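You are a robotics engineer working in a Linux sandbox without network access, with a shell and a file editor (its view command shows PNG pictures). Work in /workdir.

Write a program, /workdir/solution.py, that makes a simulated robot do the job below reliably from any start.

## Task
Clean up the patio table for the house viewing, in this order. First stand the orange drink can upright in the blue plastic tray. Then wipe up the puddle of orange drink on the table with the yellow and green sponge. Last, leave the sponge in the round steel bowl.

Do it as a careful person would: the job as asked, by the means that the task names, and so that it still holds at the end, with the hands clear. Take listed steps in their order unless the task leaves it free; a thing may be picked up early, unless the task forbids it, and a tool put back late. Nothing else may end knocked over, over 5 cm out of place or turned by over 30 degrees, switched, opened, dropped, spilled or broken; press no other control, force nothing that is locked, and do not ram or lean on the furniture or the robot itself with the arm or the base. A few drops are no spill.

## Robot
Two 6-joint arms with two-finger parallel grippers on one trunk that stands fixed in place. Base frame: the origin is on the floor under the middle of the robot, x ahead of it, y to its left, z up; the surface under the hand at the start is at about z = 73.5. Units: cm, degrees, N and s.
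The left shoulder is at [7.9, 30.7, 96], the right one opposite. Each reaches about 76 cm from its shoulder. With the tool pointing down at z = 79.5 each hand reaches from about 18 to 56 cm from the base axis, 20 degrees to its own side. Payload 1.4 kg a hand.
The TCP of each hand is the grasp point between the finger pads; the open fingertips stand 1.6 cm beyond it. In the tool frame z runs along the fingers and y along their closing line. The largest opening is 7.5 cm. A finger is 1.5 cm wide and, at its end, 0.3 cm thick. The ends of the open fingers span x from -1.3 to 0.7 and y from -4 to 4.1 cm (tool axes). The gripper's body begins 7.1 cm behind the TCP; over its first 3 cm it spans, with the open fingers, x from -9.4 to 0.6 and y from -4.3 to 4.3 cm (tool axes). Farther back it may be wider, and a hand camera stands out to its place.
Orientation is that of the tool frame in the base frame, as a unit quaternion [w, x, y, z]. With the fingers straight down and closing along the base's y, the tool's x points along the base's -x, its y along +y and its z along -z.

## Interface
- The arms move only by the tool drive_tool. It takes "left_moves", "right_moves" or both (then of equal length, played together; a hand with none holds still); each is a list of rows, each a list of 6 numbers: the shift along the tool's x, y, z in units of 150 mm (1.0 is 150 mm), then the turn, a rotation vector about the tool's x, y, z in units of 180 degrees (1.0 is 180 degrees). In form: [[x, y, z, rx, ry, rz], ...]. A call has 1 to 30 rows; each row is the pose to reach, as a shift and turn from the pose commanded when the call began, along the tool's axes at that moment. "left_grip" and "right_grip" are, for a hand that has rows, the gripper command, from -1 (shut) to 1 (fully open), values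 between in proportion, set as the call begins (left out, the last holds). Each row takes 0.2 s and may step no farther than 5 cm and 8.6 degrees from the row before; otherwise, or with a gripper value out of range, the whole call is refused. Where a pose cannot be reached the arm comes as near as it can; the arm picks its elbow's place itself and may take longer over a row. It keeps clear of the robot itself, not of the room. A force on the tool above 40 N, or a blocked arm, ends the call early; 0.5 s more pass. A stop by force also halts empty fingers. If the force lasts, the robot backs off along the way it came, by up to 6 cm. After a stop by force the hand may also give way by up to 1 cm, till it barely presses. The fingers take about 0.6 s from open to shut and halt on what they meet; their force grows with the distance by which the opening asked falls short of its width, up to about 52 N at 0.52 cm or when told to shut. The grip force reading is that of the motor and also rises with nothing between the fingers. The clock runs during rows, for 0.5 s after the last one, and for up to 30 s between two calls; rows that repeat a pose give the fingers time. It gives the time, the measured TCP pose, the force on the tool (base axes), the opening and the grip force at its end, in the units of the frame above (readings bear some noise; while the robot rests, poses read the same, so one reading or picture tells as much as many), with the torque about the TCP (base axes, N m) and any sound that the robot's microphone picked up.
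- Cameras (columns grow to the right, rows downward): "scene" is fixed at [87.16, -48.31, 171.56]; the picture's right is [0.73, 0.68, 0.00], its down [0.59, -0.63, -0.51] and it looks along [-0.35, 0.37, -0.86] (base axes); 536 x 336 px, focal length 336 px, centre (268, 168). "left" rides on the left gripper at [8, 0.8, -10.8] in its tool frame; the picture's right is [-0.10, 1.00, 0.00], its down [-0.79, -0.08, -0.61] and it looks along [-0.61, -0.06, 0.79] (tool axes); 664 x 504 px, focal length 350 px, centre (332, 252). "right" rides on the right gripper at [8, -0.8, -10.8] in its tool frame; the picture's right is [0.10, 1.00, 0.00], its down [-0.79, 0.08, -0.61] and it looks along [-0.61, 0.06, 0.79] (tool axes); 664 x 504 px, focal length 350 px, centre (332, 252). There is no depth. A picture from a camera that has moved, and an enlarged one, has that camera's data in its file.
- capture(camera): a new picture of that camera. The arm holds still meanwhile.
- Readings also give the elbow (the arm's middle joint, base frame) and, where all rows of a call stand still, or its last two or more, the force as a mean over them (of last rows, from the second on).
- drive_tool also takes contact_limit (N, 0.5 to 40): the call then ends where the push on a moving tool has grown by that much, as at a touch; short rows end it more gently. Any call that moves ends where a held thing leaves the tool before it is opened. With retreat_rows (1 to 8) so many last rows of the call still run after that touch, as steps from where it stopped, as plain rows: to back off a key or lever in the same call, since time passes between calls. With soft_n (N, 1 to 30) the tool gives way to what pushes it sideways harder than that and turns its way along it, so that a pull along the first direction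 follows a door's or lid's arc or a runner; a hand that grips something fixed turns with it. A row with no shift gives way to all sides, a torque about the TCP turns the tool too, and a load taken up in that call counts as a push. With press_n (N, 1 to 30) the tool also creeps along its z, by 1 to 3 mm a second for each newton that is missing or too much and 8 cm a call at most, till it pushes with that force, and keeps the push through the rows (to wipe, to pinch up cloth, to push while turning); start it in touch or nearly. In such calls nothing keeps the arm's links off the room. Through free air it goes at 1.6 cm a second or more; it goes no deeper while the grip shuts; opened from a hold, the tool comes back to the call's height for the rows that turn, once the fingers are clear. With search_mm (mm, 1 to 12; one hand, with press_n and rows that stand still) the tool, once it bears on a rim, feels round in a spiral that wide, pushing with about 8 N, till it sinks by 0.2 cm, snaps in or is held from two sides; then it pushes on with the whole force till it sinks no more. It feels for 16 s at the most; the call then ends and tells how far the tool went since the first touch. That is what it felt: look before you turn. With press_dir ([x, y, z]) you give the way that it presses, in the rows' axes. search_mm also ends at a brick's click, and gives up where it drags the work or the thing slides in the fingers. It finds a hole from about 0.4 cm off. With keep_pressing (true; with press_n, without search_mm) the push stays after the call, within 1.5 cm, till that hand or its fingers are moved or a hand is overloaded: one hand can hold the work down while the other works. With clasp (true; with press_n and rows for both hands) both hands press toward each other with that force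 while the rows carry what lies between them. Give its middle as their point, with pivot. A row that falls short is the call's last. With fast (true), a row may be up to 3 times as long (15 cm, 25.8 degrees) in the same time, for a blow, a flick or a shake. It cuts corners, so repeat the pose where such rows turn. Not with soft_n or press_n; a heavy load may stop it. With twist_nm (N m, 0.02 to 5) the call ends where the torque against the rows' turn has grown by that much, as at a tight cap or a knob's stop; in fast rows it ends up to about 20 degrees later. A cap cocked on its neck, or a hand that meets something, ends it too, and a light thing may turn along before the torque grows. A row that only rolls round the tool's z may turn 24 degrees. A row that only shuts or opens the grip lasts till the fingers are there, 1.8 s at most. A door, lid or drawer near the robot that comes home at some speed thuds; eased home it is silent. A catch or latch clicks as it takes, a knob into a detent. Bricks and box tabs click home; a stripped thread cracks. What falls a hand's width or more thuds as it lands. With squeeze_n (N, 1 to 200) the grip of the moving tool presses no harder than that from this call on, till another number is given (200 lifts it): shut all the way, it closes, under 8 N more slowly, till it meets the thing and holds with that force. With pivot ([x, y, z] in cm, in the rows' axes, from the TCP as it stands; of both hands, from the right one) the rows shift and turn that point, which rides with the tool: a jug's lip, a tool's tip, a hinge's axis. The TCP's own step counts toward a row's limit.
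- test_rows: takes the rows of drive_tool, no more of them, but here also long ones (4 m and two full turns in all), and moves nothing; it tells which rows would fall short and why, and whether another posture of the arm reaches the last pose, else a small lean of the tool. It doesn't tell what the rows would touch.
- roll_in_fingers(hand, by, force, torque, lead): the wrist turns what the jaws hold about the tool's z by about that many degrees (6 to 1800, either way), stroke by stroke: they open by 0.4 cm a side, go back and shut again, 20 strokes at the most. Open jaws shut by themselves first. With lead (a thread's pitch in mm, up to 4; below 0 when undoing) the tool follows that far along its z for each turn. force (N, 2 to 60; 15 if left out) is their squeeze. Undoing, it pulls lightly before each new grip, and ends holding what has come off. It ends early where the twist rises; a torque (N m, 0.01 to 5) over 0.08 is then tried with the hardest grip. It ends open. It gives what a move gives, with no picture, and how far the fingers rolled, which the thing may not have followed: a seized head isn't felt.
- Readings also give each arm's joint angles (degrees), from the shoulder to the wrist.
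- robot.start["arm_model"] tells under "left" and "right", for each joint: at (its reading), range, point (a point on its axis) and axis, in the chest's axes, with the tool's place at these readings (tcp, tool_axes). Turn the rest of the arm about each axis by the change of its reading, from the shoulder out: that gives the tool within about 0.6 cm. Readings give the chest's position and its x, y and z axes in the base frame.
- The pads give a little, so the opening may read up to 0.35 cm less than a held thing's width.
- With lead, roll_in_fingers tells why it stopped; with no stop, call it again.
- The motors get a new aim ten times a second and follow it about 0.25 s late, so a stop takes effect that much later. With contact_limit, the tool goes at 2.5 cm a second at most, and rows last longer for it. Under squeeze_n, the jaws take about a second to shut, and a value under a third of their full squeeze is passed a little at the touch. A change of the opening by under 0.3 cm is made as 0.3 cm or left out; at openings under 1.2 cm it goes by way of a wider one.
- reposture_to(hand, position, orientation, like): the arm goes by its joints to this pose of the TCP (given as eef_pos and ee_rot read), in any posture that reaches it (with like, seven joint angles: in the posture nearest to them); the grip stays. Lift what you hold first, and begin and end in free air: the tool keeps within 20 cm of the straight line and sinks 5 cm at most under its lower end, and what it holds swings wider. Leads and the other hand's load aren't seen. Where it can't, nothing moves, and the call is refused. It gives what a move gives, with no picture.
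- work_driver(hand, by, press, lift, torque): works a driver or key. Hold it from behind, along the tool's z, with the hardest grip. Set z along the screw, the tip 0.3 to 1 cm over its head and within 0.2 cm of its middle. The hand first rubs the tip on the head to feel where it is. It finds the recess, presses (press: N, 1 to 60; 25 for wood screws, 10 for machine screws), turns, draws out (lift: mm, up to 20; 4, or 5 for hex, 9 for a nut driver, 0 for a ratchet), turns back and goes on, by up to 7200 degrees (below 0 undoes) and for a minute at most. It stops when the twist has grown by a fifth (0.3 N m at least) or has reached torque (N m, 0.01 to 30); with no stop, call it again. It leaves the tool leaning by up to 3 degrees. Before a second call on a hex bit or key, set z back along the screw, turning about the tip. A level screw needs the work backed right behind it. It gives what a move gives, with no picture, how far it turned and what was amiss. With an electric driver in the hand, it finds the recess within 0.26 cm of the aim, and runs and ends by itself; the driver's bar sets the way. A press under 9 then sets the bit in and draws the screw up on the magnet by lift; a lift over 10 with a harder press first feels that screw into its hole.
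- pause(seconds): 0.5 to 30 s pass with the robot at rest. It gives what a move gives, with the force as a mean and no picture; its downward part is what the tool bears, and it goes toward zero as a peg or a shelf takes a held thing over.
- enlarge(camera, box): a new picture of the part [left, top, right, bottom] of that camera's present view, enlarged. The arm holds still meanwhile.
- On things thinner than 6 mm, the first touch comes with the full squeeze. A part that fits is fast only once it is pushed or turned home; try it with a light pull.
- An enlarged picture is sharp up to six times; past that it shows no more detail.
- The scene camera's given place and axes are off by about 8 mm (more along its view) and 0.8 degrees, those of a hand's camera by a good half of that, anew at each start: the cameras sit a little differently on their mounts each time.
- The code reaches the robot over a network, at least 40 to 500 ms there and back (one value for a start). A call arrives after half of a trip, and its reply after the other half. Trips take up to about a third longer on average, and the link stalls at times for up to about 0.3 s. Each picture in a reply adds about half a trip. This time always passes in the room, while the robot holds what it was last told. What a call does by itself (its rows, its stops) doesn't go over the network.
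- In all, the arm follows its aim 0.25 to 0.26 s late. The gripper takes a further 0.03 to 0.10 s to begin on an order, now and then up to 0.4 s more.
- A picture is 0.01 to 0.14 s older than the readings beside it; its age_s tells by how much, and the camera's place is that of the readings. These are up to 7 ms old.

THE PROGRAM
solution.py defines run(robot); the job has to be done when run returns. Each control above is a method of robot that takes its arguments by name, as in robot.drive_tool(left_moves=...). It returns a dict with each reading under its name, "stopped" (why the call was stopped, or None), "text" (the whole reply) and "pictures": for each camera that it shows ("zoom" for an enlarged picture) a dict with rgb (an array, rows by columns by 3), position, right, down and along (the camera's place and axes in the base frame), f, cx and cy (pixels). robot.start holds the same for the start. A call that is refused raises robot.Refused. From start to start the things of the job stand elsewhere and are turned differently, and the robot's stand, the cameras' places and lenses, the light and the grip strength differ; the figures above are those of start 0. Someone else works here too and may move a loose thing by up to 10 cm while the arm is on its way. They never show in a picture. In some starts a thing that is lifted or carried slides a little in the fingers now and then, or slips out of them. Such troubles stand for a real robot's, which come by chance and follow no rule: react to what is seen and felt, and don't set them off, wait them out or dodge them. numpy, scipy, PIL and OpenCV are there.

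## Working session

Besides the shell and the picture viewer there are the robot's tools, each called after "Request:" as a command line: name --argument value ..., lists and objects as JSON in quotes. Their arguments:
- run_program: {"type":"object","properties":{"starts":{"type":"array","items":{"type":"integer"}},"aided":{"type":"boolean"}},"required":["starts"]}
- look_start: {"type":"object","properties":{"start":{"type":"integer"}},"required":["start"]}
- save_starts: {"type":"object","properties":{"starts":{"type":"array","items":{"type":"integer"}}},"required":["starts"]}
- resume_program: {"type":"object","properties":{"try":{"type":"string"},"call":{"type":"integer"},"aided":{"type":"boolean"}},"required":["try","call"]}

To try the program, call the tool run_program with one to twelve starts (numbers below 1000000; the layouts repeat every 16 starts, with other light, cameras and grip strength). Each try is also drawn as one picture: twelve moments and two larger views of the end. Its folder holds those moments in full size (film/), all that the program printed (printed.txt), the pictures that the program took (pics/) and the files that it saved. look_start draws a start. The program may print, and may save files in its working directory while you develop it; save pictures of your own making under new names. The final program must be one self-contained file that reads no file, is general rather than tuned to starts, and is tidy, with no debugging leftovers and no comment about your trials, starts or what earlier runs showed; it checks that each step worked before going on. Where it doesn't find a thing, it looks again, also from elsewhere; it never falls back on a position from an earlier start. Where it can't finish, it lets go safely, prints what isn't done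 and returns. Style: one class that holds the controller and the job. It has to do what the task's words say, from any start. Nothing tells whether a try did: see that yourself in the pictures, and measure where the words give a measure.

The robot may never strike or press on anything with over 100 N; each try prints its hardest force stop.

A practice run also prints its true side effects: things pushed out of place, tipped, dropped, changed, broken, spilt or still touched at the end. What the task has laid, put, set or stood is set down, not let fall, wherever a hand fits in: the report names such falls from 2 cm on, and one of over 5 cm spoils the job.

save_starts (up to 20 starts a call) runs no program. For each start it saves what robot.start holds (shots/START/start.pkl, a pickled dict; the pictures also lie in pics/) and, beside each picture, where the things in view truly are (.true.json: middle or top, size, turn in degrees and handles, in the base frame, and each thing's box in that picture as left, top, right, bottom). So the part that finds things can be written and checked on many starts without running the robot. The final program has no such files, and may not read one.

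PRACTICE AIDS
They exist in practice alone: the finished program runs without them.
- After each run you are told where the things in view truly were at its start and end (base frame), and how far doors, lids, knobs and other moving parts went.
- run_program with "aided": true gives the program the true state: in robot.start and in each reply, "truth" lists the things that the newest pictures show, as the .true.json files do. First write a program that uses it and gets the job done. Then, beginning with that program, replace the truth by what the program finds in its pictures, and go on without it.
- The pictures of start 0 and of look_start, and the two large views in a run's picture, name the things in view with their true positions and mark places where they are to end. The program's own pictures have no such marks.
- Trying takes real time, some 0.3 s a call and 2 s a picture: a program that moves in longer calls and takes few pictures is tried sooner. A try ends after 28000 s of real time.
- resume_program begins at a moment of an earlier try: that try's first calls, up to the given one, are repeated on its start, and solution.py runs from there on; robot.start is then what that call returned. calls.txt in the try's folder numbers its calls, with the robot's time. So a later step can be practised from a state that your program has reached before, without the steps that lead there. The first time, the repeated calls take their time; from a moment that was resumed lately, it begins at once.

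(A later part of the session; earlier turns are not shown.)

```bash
        in_limits = (angles > JOINT_LIMITS[0] + JOINT_RESERVE).all() and (angles < JOINT_LIMITS[1] - JOINT_RESERVE).all()
        return in_limits and np.linalg.norm((tcp + rot @ BODY_BALLS[-1, :3] - BASES[hand])[:2]) > 11.5

    def fits(self, hand, tcp, rot, obstacles, **options):
        return self.reaches(hand, tcp, rot) and self.intrusion(tcp, rot, obstacles, **options) <= 0

    # ------------------------------------------------------------ looking

    def view(self, camera, around=None):
        """A new picture, enlarged round some points if they are given, with the arms and their loads masked out."""
        if around is None:
            view = make_view(self.robot.capture(camera=camera)["pictures"][camera], camera)
        else:
            whole = make_view(self.robot.start["pictures"][camera], camera)
            pixels, size = project(corrected(whole, self.state), around), np.array(whole.hidden.shape[::-1])
            half = size * min(0.5, max(0.1, (np.ptp(pixels, axis=0) / size).max() / 2))
            middle = np.clip((pixels.min(0) + pixels.max(0)) / 2, half, size - half)
            box = np.r_[middle - half, middle + half].round().astype(int).tolist()
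            view = make_view(self.robot.enlarge(camera=camera, box=box)["pictures"]["zoom"], camera)
        if camera in HANDS:
            self.mount(view)
        seen = corrected(view, self.state)
        for hand, arm in self.arms.items():
            tcp, rot = self.tool(hand)
            if arm.held:
                view.hidden |= stencil(view, project(seen, tcp + 1.2 * arm.held.points @ rot.T), 3)
            if hand != camera:
                links = [BASES[hand] - 14 * UP, *arm_pose(hand, joints(hand, *self.measured(hand)))[2], tcp + rot @ [-2, 0, -3.5]]
                ball = lathed((3.8, -3.8), (5.4, 0), (3.8, 3.8))
                for a, b in [*zip(links, links[1:]), (links[-1], tcp + rot @ [4, 0, -11])]:
                    if min((a - seen.origin) @ seen.axes[2], (b - seen.origin) @ seen.axes[2]) > 7:
                        view.hidden |= stencil(view, project(seen, np.vstack([a + ball, b + ball])))
        view.notes = []  # DEBUG
        return view

    def mount(self, view):
        """Tie a hand camera's view to its tool, calibrated on the open fingers, and mask the gripper."""
        arm, width = self.arms[view.camera], self.reading[view.camera + "_grip_width"]
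        view.frame = view.axes.T @ arm.lens_axes
        view.pivot = view.origin - view.frame @ arm.lens
        if width > 7.4 and len(arm.offsets) < 5:
            arm.offsets.append(mount_offset(view))
        if arm.offsets:
            view.origin = view.origin + view.frame @ np.median(arm.offsets, axis=0)
        for part in gripper_parts(width):
            view.hidden |= stencil(view, project(view, view.pivot + part @ view.frame.T), 6)
        angles, slot = joints(view.camera, view.pivot, view.frame), SLOTS[view.camera]
        self.cov[slot, slot] += POSTURE_SPREAD ** 2 * min(1.5, np.linalg.norm(angles - arm.looked_from) / 50)
        arm.looked_from = angles

    def look(self, camera, kinds=tuple(SHAPES), around=None):
        """Take a picture and bring the things' places up to date. The view returned lists what it showed."""
        view = self.view(camera, around)
        view.found = set()
        for kind in kinds:
            if any(arm.held and arm.held.kind == kind for arm in self.arms.values()):
                continue
            slot = SLOTS[kind]
            self.cov[slot, slot] += np.array([0.1, 0.1, 0.3]) ** 2
            match = sighting(view, kind, self.state, self.cov, kind in self.known)
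            if match:
                if match.moved:
                    self.state, self.cov = loosened(self.state, self.cov, kind, match.state[slot])
                self.state, self.cov = adjust(self.state, self.cov, view, match.edges, match.state, (4, 2, 1.5))
                self.known.add(kind)
                view.found.add(kind)
        return view

    def overviews(self):
        """Cameras in turn, each moved to where it sees a new part of the table."""
        yield "scene"
        for swing, pitch, reach in ((22, 20, 30), (35, 0, 24), (0, 25, 34), (48, 25, 36), (20, 30, 46), (-15, 10, 28)):
            for hand in HANDS:
                if not self.arms[hand].held:
                    self.rest(hand, swing, pitch, reach)
                    yield hand
                    if swing > 25:
                        self.rest(hand)

    def find(self, *kinds):
        """Look for things afresh, from one place after another, till each has been seen."""
        missing = set(kinds)
        for count, camera in enumerate(self.overviews()):
            if count == 3:
                self.known -= missing
            missing -= self.look(camera).found
            if not missing:
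                return
        raise RuntimeError(f"cannot find the {' or the '.join(sorted(missing))}")

    def wet_spots(self, view, middle, reach):
        """Orange patches on the table in a view, the can and the sponge apart, and the points that it could see."""
        seen = corrected(view, self.state)
        for kind in self.known:
            seen.hidden = seen.hidden | stencil(view, outline_of(view, kind, 0, self.state), 3)
        return wet_patches(seen, middle, reach)

    def note_puddle(self, view):
        """Keep the fullest sight of the puddle so far."""
        for patch in self.wet_spots(view, [58, 0], 42)[0]:
            compact = len(patch) / 16 > 0.6 * area(hull_of(patch[:, :2])) and np.ptp(patch, axis=0).max() < 25
            if compact and len(patch) > (200 if self.puddle is None else 0.85 * len(self.puddle)):
                self.puddle = patch

    def survey(self):
        for hand in HANDS:
            self.rest(hand)
        for count, camera in enumerate(self.overviews()):
            view = self.look(camera)
            if "can" in self.known:
                self.note_puddle(view)
            if count >= 2 and len(self.known) == len(SHAPES) and self.puddle is not None:
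                return

    def close_in(self, hand, kind, pose_for):
        """Go to the pose that pose_for gives and look, till the thing is where that pose took it to be."""
        for _ in range(4):
            expected = self.place(kind).copy()
            self.travel(hand, *pose_for())
            self.settle(hand)
            if kind not in self.look(hand, [kind]).found:
                raise RuntimeError(f"the {kind} is not where it was")
            if np.linalg.norm((self.place(kind) - expected) * [1, 1, 0.1 * (kind == "sponge")]) < 1.5:
                return
        raise RuntimeError(f"the {kind} does not hold still in the pictures")

    def vantage(self, hand, kind, pitch, back, up):
        """A pose from which a hand's camera has a thing before the fingertips."""
        middle, obstacles = placed(np.zeros(3), self.place(kind)), self.obstacles()
        for more, swerve in itertools.product(range(0, 25, 4), SWERVES):
            yaw = bearing(hand, middle) + swerve
            pose = middle - (back + more / 2) * heading(yaw) + up * UP, tool_axes(yaw, pitch + more)
            if self.fits(hand, *pose, obstacles, held=self.arms[hand].held, margin=2):
                return pose
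        raise RuntimeError(f"the {kind} is out of reach")

    # ------------------------------------------------------------ the can

    def can_grasp(self, hand, pitch):
        """The grasp on the standing can at this pitch that swerves least, as (swerve, tcp, axes), or None."""
        middle, obstacles = placed(np.zeros(3), self.place("can")), self.obstacles(but=["can"])
        height = max(7.6, 3.25 - tool_axes(0, pitch)[2] @ BODY_BALLS[-1, :3])
        for swerve in SWERVES:
            tcp, rot = middle + height * UP, tool_axes(bearing(hand, middle) + swerve, pitch)
            if all(self.fits(hand, tcp + shift, rot, obstacles, margin=1.2) for shift in (0, -6.5 * rot[:, 2], 4 * UP)):
                return abs(swerve), tcp, rot
        return None

    def can_landing(self, hand, pitch, height):
        """The pose that stands the can most safely in the tray, as (cost, tcp, axes), or None."""
        obstacles = self.obstacles(but=["can"])
        choices = itertools.product((0, 1.5, -1.5, 3, -3, 4.2, -4.2, 5, -5), (0, 0.7, -0.7, 1.4, -1.4, 2, -2), (0, 4, 8), SWERVES[:5])
        costed = [((length / 3.5) ** 4 + (width / 1.1) ** 2 + abs(length) / 20 + tilt / 3 + abs(swerve) / 30, length, width, tilt, swerve)
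                  for length, width, tilt, swerve in choices]
        for cost, length, width, tilt, swerve in sorted(costed):
            foot = placed(np.array([length, width, TRAY_FLOOR]), self.place("tray"))
            yaw, lean = bearing(hand, foot) + swerve, math.radians(tilt)
            tcp = foot + (height * math.cos(lean) + 2.7 * math.sin(lean)) * UP - height * math.sin(lean) * heading(yaw)
            if np.linalg.norm((tcp - BASES[hand])[:2]) > 77:
                continue
            rot = tool_axes(yaw, pitch + tilt)
            if self.fits(hand, tcp, rot, obstacles, margin=0.8) and self.reaches(hand, tcp + 8 * UP, rot):
                return cost, tcp, rot
        return None

    def plan_can(self):
        """The hand and the pitch that serve both for taking the can and for standing it in the tray."""
        best = (math.inf, None, None)
        for pitch, hand in itertools.product(range(40, 85, 5), HANDS):
            grasp = (pitch - 40) / 12 < best[0] and self.can_grasp(hand, pitch)
            landing = grasp and self.can_landing(hand, pitch, grasp[1][2] - TABLE)
            if landing:
                best = min(best, ((pitch - 40) / 12 + grasp[0] / 25 + landing[0], hand, pitch))
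        if best[1] is None:
            raise RuntimeError("no arm reaches both the can and the tray")
        return best[1:]

    def pick_can(self):
        hand, pitch = self.plan_can()
        self.rest(OTHER[hand], 10, 20, 28)
        before = self.place("can").copy()
        self.travel(hand, *self.vantage(hand, "can", 30, 8, 17))
        if "can" not in self.look(hand).found:
            raise RuntimeError("the can is not where it was")
        chosen, pitch = self.plan_can()
        if chosen != hand and np.linalg.norm((self.place("can") - before)[:2]) > 3:
            raise RuntimeError("the can has been moved")

        def grasp(back):
            found = self.can_grasp(hand, pitch)
            if not found:
                raise RuntimeError("the can has no room round it")
            return found[1] - back * found[2][:, 2], found[2]

        self.close_in(hand, "can", lambda: grasp(6.5))
        self.slide(hand, *grasp(5))
        self.settle(hand)
        self.slide(hand, *grasp(0), pace=1.0)
        self.settle(hand, 0.6)
        self.take(hand, "can", 35, (6.2, 7.0), pitch=pitch)
        tcp, rot = self.aimed(hand)
        self.slide(hand, tcp + 3 * UP, rot, pace=0.8)
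        return hand

    def check_from_afar(self, hand, kind):
        """See with the other cameras whether a thing is still where it was."""
        return any(kind in self.look(camera, [kind]).found for camera in ("scene", OTHER[hand]))

    def stand_can_in_tray(self):
        hand = self.holder("can")
        if not hand:
            self.require("tray", "can")
            if self.can_is_in_tray():
                return
            hand = self.pick_can()
        held = self.arms[hand].held
        for _ in range(3):
            expected, landing = self.place("tray").copy(), self.can_landing(hand, held.pitch, held.height)
            if not landing:
                raise RuntimeError("the tray is out of reach")
            self.travel(hand, landing[1] + 8 * UP, landing[2], pace=2.2)
            self.settle(hand, 0.7)
            self.check_from_afar(hand, "tray")
            if np.linalg.norm((self.place("tray") - expected) * [1, 1, 0.1]) < 1.5:
                break
        if self.set_down(hand, *landing[1:]) > 3.5:
            raise RuntimeError("the can came down on the tray's rim")
        self.let_go(hand)
        tcp, rot = self.aimed(hand)
        self.state, self.cov = loosened(self.state, self.cov, "can", [*tcp[:2], 0])
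        self.cov[SLOTS["can"], SLOTS["can"]] = 1.0
        self.known.add("can")
        self.slide(hand, tcp - 7 * rot[:, 2] + UP, rot)
        self.travel(hand, *self.vantage(hand, "can", 30, 10, 20))
        if "can" not in self.look(hand).found:
            self.rest(hand)
            self.find("can")
        if not self.can_is_in_tray():
            raise RuntimeError("the can does not stand in the tray")

    def can_is_in_tray(self):
        return outside(hull_of(placed(slab(18, 12, 1, 0), self.place("tray"))[:, :2]), self.place("can")[:2]) < 0

    # ------------------------------------------------------------ the sponge

    @staticmethod
    def sponge_height(pitch):
        return 1.1 + 1.6 * math.cos(math.radians(pitch))

    def sponge_grasp(self, hand, pitch, pose):
        """The grasp across the sponge's width at this pitch, as (tcp, axes), or None."""
        tcp, obstacles = placed(self.sponge_height(pitch) * UP, pose), self.obstacles(but=["sponge"])
        radial = bearing(hand, tcp)
        swerve = (pose[2] - radial + 90) % 180 - 90
        for yaw in (radial + swerve, radial + swerve - math.copysign(180, swerve)):
            rot = tool_axes(yaw, pitch)
            if all(self.fits(hand, tcp - back * rot[:, 2], rot, obstacles) for back in (0, 9)):
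                return tcp, rot
        return None

    def sponge_drag(self, hand, pitch):
        """The shortest pull with the fingertips that brings the sponge within grasp, as (start, end, axes), or None."""
        pose, obstacles = self.place("sponge"), self.obstacles(but=["sponge"])
        top, radial = placed(3.0 * UP, pose), bearing(hand, pose)
        for length, swerve in itertools.product(range(6, 31, 3), SWERVES):
            shift = -length * heading(radial + swerve)
            swept = np.vstack([placed(SHAPES["sponge"][0][:20], pose + share * shift) for share in np.linspace(0.2, 1, 6)])
            if any(outside(footprint, swept[:, :2]).min() < 1 for footprint, _ in obstacles):
                continue
            if not all(self.sponge_grasp(hand, pitch, pose + shift * share) for share in (1, 1 - 2.5 / length)):
                continue
            for lean, roll in itertools.product(range(20, 70, 5), (0, 45, -45, 85, -85)):
                rot = tool_axes(radial, lean, roll)
                start = top - 1.0 * heading(radial) - 1.7 * rot[:, 2]
                if all(self.fits(hand, start + share * shift - 0.5 * UP, rot, obstacles) for share in np.linspace(0, 1, 5)):
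                    return start, start + shift, rot
        return None

    def strokes(self, hand, pitch, spots):
        """Overlapping sideways strokes over the spots, as (share covered, axes, ends of each stroke)."""
        obstacles, height = self.obstacles(but=["sponge"]), self.sponge_height(pitch)
        sponge = SimpleNamespace(points=(SHAPES["sponge"][0] - height * UP) @ tool_axes(0, pitch))
        best = (0, None, [])
        for swerve in SWERVES:
            yaw = bearing(hand, spots.mean(0)) + swerve
            forward, sideways, rot = heading(yaw), heading(yaw + 90), tool_axes(yaw, pitch)
            u, v = spots @ forward, spots @ sideways
            spare = max(0, np.ptp(u) - 5)
            covered, ends = np.zeros(len(spots), bool), []
            for lane in (u.min() + u.max()) / 2 + np.linspace(-spare / 2, spare / 2, 1 + math.ceil(spare / 4)):
                under = abs(u - lane) < 4
                if not under.any():
                    continue
                marks = np.arange(v[under].min() - 2, v[under].max() + 2.5)
                stops = [lane * forward + mark * sideways + (TABLE + height) * UP for mark in marks]
                free = [self.fits(hand, stop, rot, obstacles, held=sponge, margin=0.8) for stop in stops]
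                run = max((list(group) for ok, group in itertools.groupby(range(len(free)), free.__getitem__) if ok), key=len, default=[])
                if len(run) >= 3:
                    covered |= under & (v > marks[run[0]] - 2) & (v < marks[run[-1]] + 2)
                    ends.append((stops[run[0]], stops[run[-1]]))
            if covered.mean() > best[0]:
                best = covered.mean(), rot, ends
            if covered.all():
                break
        return best

    def bowl_landing(self, hand, pitch):
        """The pose that lays the sponge, held at this pitch, in the bowl, as (tilt, tcp, axes), or None."""
        middle, others, everything = placed(np.zeros(3), self.place("bowl")), self.obstacles(["bowl", "sponge"]), self.obstacles(["sponge"])
        for tilt, short, swerve in itertools.product((0, -8, 8, -16, 16, 24, 32), (0, 1), SWERVES):
            yaw = bearing(hand, middle) + swerve
            height = BOWL_FLOOR + self.sponge_height(pitch) + 4 * abs(math.sin(math.radians(tilt)))
            tcp, rot = middle - short * heading(yaw) + height * UP, tool_axes(yaw, pitch + tilt)
            clear = self.fits(hand, tcp, rot, others) and self.intrusion(tcp, rot, everything, margin=0.5, fingers=False) <= 0
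            if clear and self.reaches(hand, tcp + 8 * UP, rot):
                return abs(tilt), tcp, rot
        return None

    def plan_sponge(self, spots):
        """The hand and the pitch that serve best for taking the sponge, wiping the spots and reaching the bowl."""
        best = (math.inf, None, None)
        for pitch, hand in itertools.product(range(10, 55, 5), HANDS):
            cost = pitch / 20
            if cost < best[0]:
                landing = self.bowl_landing(hand, pitch)
                cost += landing[0] / 16 if landing else 6
            if cost < best[0] and not self.sponge_grasp(hand, pitch, self.place("sponge")):
                drag = self.sponge_drag(hand, pitch)
                cost += 1.5 + np.linalg.norm(drag[1] - drag[0]) / 15 if drag else math.inf
            if cost < best[0] and spots is not None:
                cost += 40 * (1 - self.strokes(hand, pitch, spots)[0])
            if cost < best[0]:
                best = cost, hand, pitch
        if best[1] is None:
            raise RuntimeError("no arm reaches the sponge")
        return best[1:]

    def drag_sponge(self, hand, pitch):
        drag = self.sponge_drag(hand, pitch)
        if not drag:
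            raise RuntimeError("the sponge cannot be drawn nearer")
        start, end, rot = drag
        self.set_fingers(hand, 1.5)
        self.travel(hand, start + 4 * UP, rot)
        self.settle(hand)
        self.slide(hand, start, rot, pace=1.0)
        self.slide(hand, start - 0.5 * UP, rot, push=-DRAGGING_FORCE * UP)
        self.slide(hand, end - 0.5 * UP, rot, push=DRAGGING_FORCE * (0.5 * (end - start) / np.linalg.norm(end - start) - UP))
        self.slide(hand, end + 5 * UP, rot)
        self.set_fingers(hand, 7.5)
        self.state[SLOTS["sponge"][:2]] += (end - start)[:2]
        self.cov[SLOTS["sponge"], SLOTS["sponge"]] += np.array([4, 4, 30]) ** 2

    def pick_sponge(self, spots):
        self.require("sponge", "bowl")
        hand, pitch = self.plan_sponge(spots)
        self.rest(OTHER[hand], 10, 20, 28)
        for _ in range(4):
            self.travel(hand, *self.vantage(hand, "sponge", 15, 8, 18))
            view = self.look(hand)
            if "sponge" not in view.found:
                raise RuntimeError("the sponge is not where it was")
            if self.sponge_grasp(hand, pitch, self.place("sponge")):
                break
            self.drag_sponge(hand, pitch)

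        def grasp(back):
            found = self.sponge_grasp(hand, pitch, self.place("sponge"))
            if not found:
                raise RuntimeError("the sponge is out of reach")
            return found[0] - back * found[1][:, 2], found[1]

        self.close_in(hand, "sponge", lambda: grasp(9))
        self.slide(hand, *grasp(4.5))
        self.settle(hand)
        self.slide(hand, *grasp(0), pace=1.0)
        self.settle(hand)
        self.take(hand, "sponge", 8, (3.0, 6.6), pitch=pitch)
        tcp, rot = self.aimed(hand)
        self.slide(hand, tcp + 3 * UP, rot)
        return hand

    def wipe(self, hand, spots):
        _, rot, strokes = self.strokes(hand, self.arms[hand].held.pitch, spots)
        if not strokes:
            raise RuntimeError("the puddle is out of reach")
        self.travel(hand, strokes[0][0] + 3 * UP, rot)
        self.settle(hand, 0.6)
        self.slide(hand, strokes[0][0], rot, pace=1.0)
        at = strokes[0][0]
        for stop in [stop for first, last in strokes for stop in (first, last, first)]:
            way = (stop - at) / max(np.linalg.norm(stop - at), 1)
            self.slide(hand, stop - 0.4 * UP, rot, push=WIPING_FORCE * (0.5 * way - UP))
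            at = stop
        self.slide(hand, at + 4 * UP, rot)

    def remains(self, hand):
        """The wet spots left where the puddle was, as the cameras see them with the wiping hand drawn back."""
        middle, outline = self.puddle.mean(0), hull_of(self.puddle[:, :2])
        self.rest(hand, -10, self.arms[hand].held.pitch, 30)
        spots, unseen = [], self.puddle
        for count, camera in enumerate(self.overviews()):
            view = self.look(camera, ["tray", "bowl"], middle + ring(16, 0) if camera == "scene" else None)
            patches, shown = self.wet_spots(view, middle, 16)
            spots += [patch for patch in patches if outside(outline, patch[:, :2]).min() < 4]
            if len(shown) and len(unseen):
                unseen = unseen[cKDTree(shown).query(unseen)[0] > 0.5]
            if count >= 1 and len(unseen) < 0.02 * len(self.puddle):
                break
        return np.vstack(spots) if spots else None

    def wipe_puddle(self):
        if self.puddle is None:
            self.survey()
        if self.puddle is None:
            raise RuntimeError("cannot find the puddle")
        spots = self.puddle
        hand = self.holder("sponge") or self.pick_sponge(spots)
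        for _ in range(4):
            self.wipe(hand, spots)
            spots = self.remains(hand)
            if spots is None:
                return
        raise RuntimeError("some of the puddle is left")

    def leave_sponge_in_bowl(self):
        hand = self.holder("sponge") or self.pick_sponge(None)
        held = self.arms[hand].held
        self.require("bowl")
        for _ in range(3):
            expected, landing = self.place("bowl").copy(), self.bowl_landing(hand, held.pitch)
            if not landing:
                raise RuntimeError("the bowl is out of reach")
            self.travel(hand, landing[1] + 8 * UP, landing[2], pace=2.5)
            self.settle(hand, 0.5)
            self.check_from_afar(hand, "bowl")
            if np.linalg.norm((self.place("bowl") - expected)[:2]) < 1.2:
                break
        if self.set_down(hand, *landing[1:]) > 2.5:
            raise RuntimeError("the sponge came down on the bowl's rim")
        self.let_go(hand)
        tcp, rot = self.aimed(hand)
        self.slide(hand, tcp - 2 * rot[:, 2] + 6 * UP, rot)
        self.travel(hand, *self.vantage(hand, "bowl", 5, 4, 22))
        view = corrected(self.look(hand, ["bowl"]), self.state)
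        spots = on_plane(view, np.argwhere(colour_mask(view, "sponge", True))[:, ::-1] + 0.5, TABLE + BOWL_FLOOR + 3)
        away = np.linalg.norm(spots[:, :2] - self.place("bowl")[:2], axis=1)
        if (away < 7).sum() * (np.linalg.norm(view.origin - tcp) / view.f) ** 2 < 15:
            raise RuntimeError("the sponge is not in the bowl")

    # ------------------------------------------------------------ the whole

    def holder(self, kind):
        return next((hand for hand, arm in self.arms.items() if arm.held and arm.held.kind == kind), None)

    def require(self, *kinds):
        if not self.known >= set(kinds):
            self.find(*(set(kinds) - self.known))

    def recover(self):
        """After a mishap: back off, keeping what is still held, and look at the table again."""
        for hand, arm in self.arms.items():
            if not (arm.held and self.gripping(hand)):
                if arm.held or self.reading[hand + "_grip_width"] < 7.3:
                    self.let_go(hand)
            tcp, rot = self.aimed(hand)
            if tcp[2] < TABLE + 16:
                self.slide(hand, tcp + (7 * UP if arm.held else 2 * UP - 7 * rot[:, 2]), rot)
            if not arm.held:
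                self.rest(hand)
        for camera in itertools.islice(self.overviews(), 3):
            self.look(camera)

    def attempt(self, action):
        try:
            action()
            return True
        except (RuntimeError, self.robot.Refused) as mishap:
            print(f"{action.__name__.replace('_', ' ')}: {mishap}")
            return False

    def put_back(self):
        """Set down whatever is still held where it was taken from."""
        for hand, arm in self.arms.items():
            if arm.held:
                tcp, rot = arm.held.origin
                self.travel(hand, tcp + 4 * UP, rot, pace=2.2)
                self.set_down(hand, tcp, rot)
                self.let_go(hand)
                self.slide(hand, tcp - 7 * rot[:, 2] + UP, rot)

    def withdraw(self):
        for hand in HANDS:
            self.rest(hand)

    def run(self):
        self.attempt(self.survey)
        steps = [self.stand_can_in_tray, self.wipe_puddle, self.leave_sponge_in_bowl]
        while steps:
            for _ in range(5):
                if self.attempt(steps[0]):
                    break
                self.attempt(self.recover)
            else:
                print("Not done: " + ", ".join(step.__name__.replace("_", " ") for step in steps) + ".")
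                self.attempt(self.put_back)
                break
            steps.pop(0)
        self.attempt(self.withdraw)


def run(robot):
    TableClearer(robot).run()
E
sed -i 's/^from scipy.spatial.transform import Rotation/from scipy.spatial import cKDTree\nfrom scipy.spatial.transform import Rotation/' src/head.py
cat > dev/debug.py <<'E'


# ======== development wrapper ========
import sys, pickle, time, traceback
np.set_printoptions(precision=1, suppress=True, linewidth=220)
_NAMES = {'drink can': 'can', 'blue plastic tray': 'tray', 'sponge': 'sponge', 'dog bowl': 'bowl'}
class _Spy:
    def __init__(s, r): s.r = r; s.start = r.start; s.Refused = r.Refused; s.log = [('start', {}, r.start)]; s.truth = {}; s.n = 0; s.upd(r.start)
    def upd(s, o):
        for t in o.get('truth', []):
            k = _NAMES.get(t['name'])
            if k:
                yaw = t.get('yaw', 0)
                if 'corners' in t:
                    c = np.array(t['corners'])[:, :2]; a, b = c[1] - c[0], c[2] - c[1]; d = a if np.linalg.norm(a) > np.linalg.norm(b) else b; yaw = np.degrees(np.arctan2(d[1], d[0]))
                new = np.array([*t['centre'][:2], yaw, t['centre'][2], t.get('tilt', 0)])
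                s.truth[k] = new
    def __getattr__(s, name):
        def f(**k):
            s.n += 1; o = getattr(s.r, name)(**k); s.upd(o)
            s.log.append((name, k, {a: b for a, b in o.items() if a != 'pictures'}))
            for c, p in o.get('pictures', {}).items(): s.last_pic = p
            ex = [l for l in o['text'].split('\n') if name not in ('capture', 'enlarge') and not l.startswith(('t:', 'left_', 'right_', 'chest', 'left joints', 'right joints'))]
            if ex: print('      !!', s.n, ex)
            return o
        return f
class _Dbg(TableClearer):
    def send(s, hand, poses, **k):
        try: super().send(hand, poses, **k)
        finally:
            o = s.reading; a = s.arms[hand]; m = s.measured(hand); g = arm_pose(hand, a.aim)
            who = '/'.join(f.name for f in traceback.extract_stack()[-6:-1] if f.name not in ('follow', 'send', 'attempt', 'run', '<lambda>'))[-48:]
            tr = s.robot.truth.get(a.held.kind) if a.held else None
            print(f'{s.robot.n:3d} t{o["t"]:.0f} {hand[0]} {who}', 'at', s.tool(hand)[0], 'err', m[0] - g[0], 'dq', joints(hand, *m) - a.aim, 'g', o[hand + '_grip_width'], o[hand + '_grasp_force'], 'Fz', o[hand + '_ft_force'][2], *(('held', tr[[0, 1, 3]] - s.tool(hand)[0], tr[4]) if tr is not None else ()))
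    def look(s, camera, *a, **k):
        before = (s.state.copy(), s.cov.copy(), set(s.known)); t = time.process_time()
        v = super().look(camera, *a, **k)
        print(f'{s.robot.n:3d} LOOK {camera} {time.process_time()-t:.1f}s', *[f'{k}:{s.place(k)}' + (f'e{(s.place(k) - s.robot.truth[k][:3])[:2]}' if k in s.robot.truth else '') for k in sorted(v.found)], 'cam', s.state[SLOTS[camera]])
        best = {}
        for n in v.notes:
            k = n.split()[0]; sc = float(n.split('sc')[1].split()[0])
            if k not in best or sc > best[k][0]: best[k] = sc, n
        print('        ', ' | '.join(b[1] for b in best.values()))
        im = np.ascontiguousarray(np.asarray(s.robot.last_pic['rgb'])).copy(); raw = cv2.imencode('.png', im)[1]
        im[(cv2.morphologyEx(v.hidden, cv2.MORPH_GRADIENT, np.ones((2, 2))) > 0)] = (255, 0, 0)
        for k in s.known:
            for part in range(len(SHAPES[k])): cv2.polylines(im, [np.clip(outline_of(v, k, part, s.state), -9999, 9999).astype(np.int32)], True, (0, 255, 0) if k in v.found else (255, 0, 255), 1)
        cv2.imwrite(f'v{s.robot.n:03d}_{camera}.jpg', im[..., ::-1])
        s.views.append(dict(n=s.robot.n, raw=raw, before=before, after=(s.state.copy(), set(s.known)), truth=dict(s.robot.truth), hidden=cv2.imencode('.png', v.hidden)[1], puddle=s.puddle, meta={a: b for a, b in vars(v).items() if a not in ('hsv', 'log', 'hidden')}))
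        return v
    def wet_spots(s, view, middle, reach):
        r = super().wet_spots(view, middle, reach); print('      WET', [(round(len(p) / 16, 1), p.mean(0)[:2]) for p in r[0]][:8]); return r
def _wrap(name):
    def f(s, *a, **k):
        t = time.process_time(); r = getattr(TableClearer, name)(s, *a, **k); print('   PLAN', name, r, f'{time.process_time()-t:.1f}s'); return r
    setattr(_Dbg, name, f)
for _n in ('plan_can', 'plan_sponge', 'set_down'): _wrap(_n)
def run(robot):
    out = sys.stdout; sys.stdout = open('out.txt', 'w', buffering=1); spy = _Spy(robot); job = _Dbg(spy); job.views = []
    try: job.run()
    except Exception: traceback.print_exc(file=sys.stdout)
    finally:
        pickle.dump(dict(log=spy.log[1:], views=job.views), open('log.pkl', 'wb')); sys.stdout.close(); sys.stdout = out
        print(''.join(l for l in open('out.txt') if l[0] not in ' 0123456789')[-500:], end='')
E
cat > dev/build.sh <<'E'
#!/bin/bash
cd /workdir
if [ "$1" = debug ]; then cat src/head.py src/job.py dev/debug.py > solution.py; else cat src/head.py src/job.py | grep -v '# DEBUG' > solution.py; fi
cat src/head.py src/job.py > dev/prog.py
python -c "import ast;ast.parse(open('solution.py').read())"
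E
chmod +x dev/build.sh; dev/build.sh debug
cat > dev/plan.py <<'E'
import sys,time,json,glob;sys.path[:0]=['/workdir/dev']
from prog import *
from kin0 import load
np.set_printoptions(precision=1,suppress=True,linewidth=200)
NAMES={'drink can':'can','blue plastic tray':'tray','sponge':'sponge','dog bowl':'bowl'}
def layout(s):
    out={}
    for q in (s%16,s%16+16):
        for f in glob.glob(f'/workdir/shots/{q}/pics/*.true.json'):
            for t in json.load(open(f))['things']:
                k=NAMES.get(t['name'],t['name']);yaw=t.get('yaw',0)
                if 'corners' in t:
                    c=np.array(t['corners'])[:,:2];a,b=c[1]-c[0],c[2]-c[1];d=a if np.linalg.norm(a)>np.linalg.norm(b) else b;yaw=np.degrees(np.arctan2(d[1],d[0]))
                out[k]=np.array([*t['centre'][:2],yaw])
    return out
def job_for(s):
    d=load(s);j=TableClearer(SimpleNamespace(start=d,capture=lambda camera:d));return j
if __name__=='__main__':
  for s in range(16):
    for q in (s+16,s):
        j=job_for(q);v=j.look('scene');L=layout(s)
        for k in SHAPES: j.state[SLOTS[k]]=L[k];j.known.add(k)
        j.note_puddle(v)
        if j.puddle is not None: break
    t=time.time()
    try:
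        h,p=j.plan_can();g=j.can_grasp(h,p);l=j.can_landing(h,p,g[1][2]-TABLE);a=f'can {h} p{p} sw{g[0]} land {l[0]:.1f}';j.state[SLOTS['can']][:2]=l[1][:2];j.state[6:8]=l[1][:2]
    except RuntimeError as e: a=str(e)
    t1=time.time()
    if j.puddle is None: print(s,a,'no puddle');continue
    try:
        h,p=j.plan_sponge(j.puddle);st=j.strokes(h,p,j.puddle);d=None if j.sponge_grasp(h,p,L['sponge']) else j.sponge_drag(h,p);bl=j.bowl_landing(h,p)
        b=f'sponge {h} p{p} cover {st[0]:.2f} n{len(st[2])} drag {d and (d[1]-d[0])[:2]} {d and joints(h,d[0],d[2]).round()} tilt {bl and bl[0]}'
    except RuntimeError as e: b=str(e)
    sh=L.get('salt shaker');print(s,a,f'{t1-t:.1f}s |',b,f'{time.time()-t1:.1f}s','pud',j.puddle.mean(0)[:2],len(j.puddle)//16,'shaker',sh is not None and [int(np.hypot(*(sh-L[k])[:2])) for k in ('tray','sponge','can')])
E
python dev/plan.py
```

```text
0 can right p65 sw0 land 1.1 0.1s | sponge right p20 cover 1.00 n3 drag None None tilt 0 0.2s pud [ 56.4 -16.5] 95 shaker False
1 can left p60 sw0 land 0.5 0.2s | sponge right p25 cover 1.00 n3 drag None None tilt 0 0.3s pud [57.1 -8.9] 96 shaker False
2 can left p40 sw0 land 0.0 0.0s | sponge left p45 cover 1.00 n3 drag [-5.8  1.5] [-19.  73.  47.  20.   3.  82.] tilt 8 0.6s pud [61.6 12.6] 80 shaker False
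3 can right p70 sw45 land 2.4 0.3s | sponge right p20 cover 1.00 n3 drag None None tilt 0 0.2s pud [ 56.6 -17.7] 95 shaker False
4 can left p70 sw0 land 1.1 0.3s | sponge right p35 cover 1.00 n3 drag None None tilt 0 0.3s pud [ 51.8 -12.8] 95 shaker False
5 can left p40 sw0 land 0.0 0.0s | sponge left p40 cover 1.00 n3 drag [-4.6  3.8] [-29.  77.  37.  31.   3.  81.] tilt 0 0.5s pud [60.6 11.7] 93 shaker False
6 can left p40 sw0 land 0.0 0.0s | sponge right p10 cover 1.00 n2 drag None None tilt 0 0.1s pud [48.8 -7.4] 55 shaker False
7 can left p40 sw0 land 0.0 0.0s | sponge left p10 cover 1.00 n3 drag [-21.   1.] [-7. 73. 47. 20.  3. 82.] tilt 0 0.4s pud [52.3 26.9] 99 shaker False
8 can left p65 sw0 land 0.1 0.2s | sponge right p25 cover 1.00 n3 drag [-9.   0.2] [-2. 71. 41. 38. -0. -0.] tilt 0 0.5s pud [ 57.8 -14.2] 104 shaker False
9 can left p45 sw0 land 0.4 0.1s | sponge right p30 cover 1.00 n3 drag None None tilt 0 0.3s pud [51.6 -7.7] 100 shaker False
10 can right p65 sw0 land 0.5 0.3s | sponge right p20 cover 1.00 n3 drag [-14.6  -3.6] [-1. 72. 40. 39.  0.  0.] tilt 0 0.6s pud [ 57.1 -15.4] 95 shaker False
11 can left p55 sw0 land 0.1 0.2s | sponge right p10 cover 1.00 n3 drag None None tilt 0 0.0s pud [ 51.5 -13. ] 101 shaker False
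12 can left p60 sw0 land 0.1 0.1s | sponge right p10 cover 1.00 n3 drag None None tilt 0 0.1s pud [ 49.4 -11.2] 72 shaker False
13 can right p70 sw0 land 1.1 0.4s | sponge right p20 cover 1.00 n2 drag None None tilt 0 0.2s pud [ 56.9 -12.1] 59 shaker False
14 can right p80 sw0 land 3.0 0.3s | sponge right p30 cover 1.00 n3 drag [-13.8  -5.9] [-11.  75.  48.  13.   3.  82.] tilt 0 0.6s pud [ 60.7 -20.4] 85 shaker False
15 can left p40 sw0 land 0.0 0.0s | sponge left p10 cover 1.00 n3 drag [-20.3   5.3] [-10.  73.  47.  20.  -3. -82.] tilt 0 0.6s pud [51.9 19.7] 101 shaker False
```

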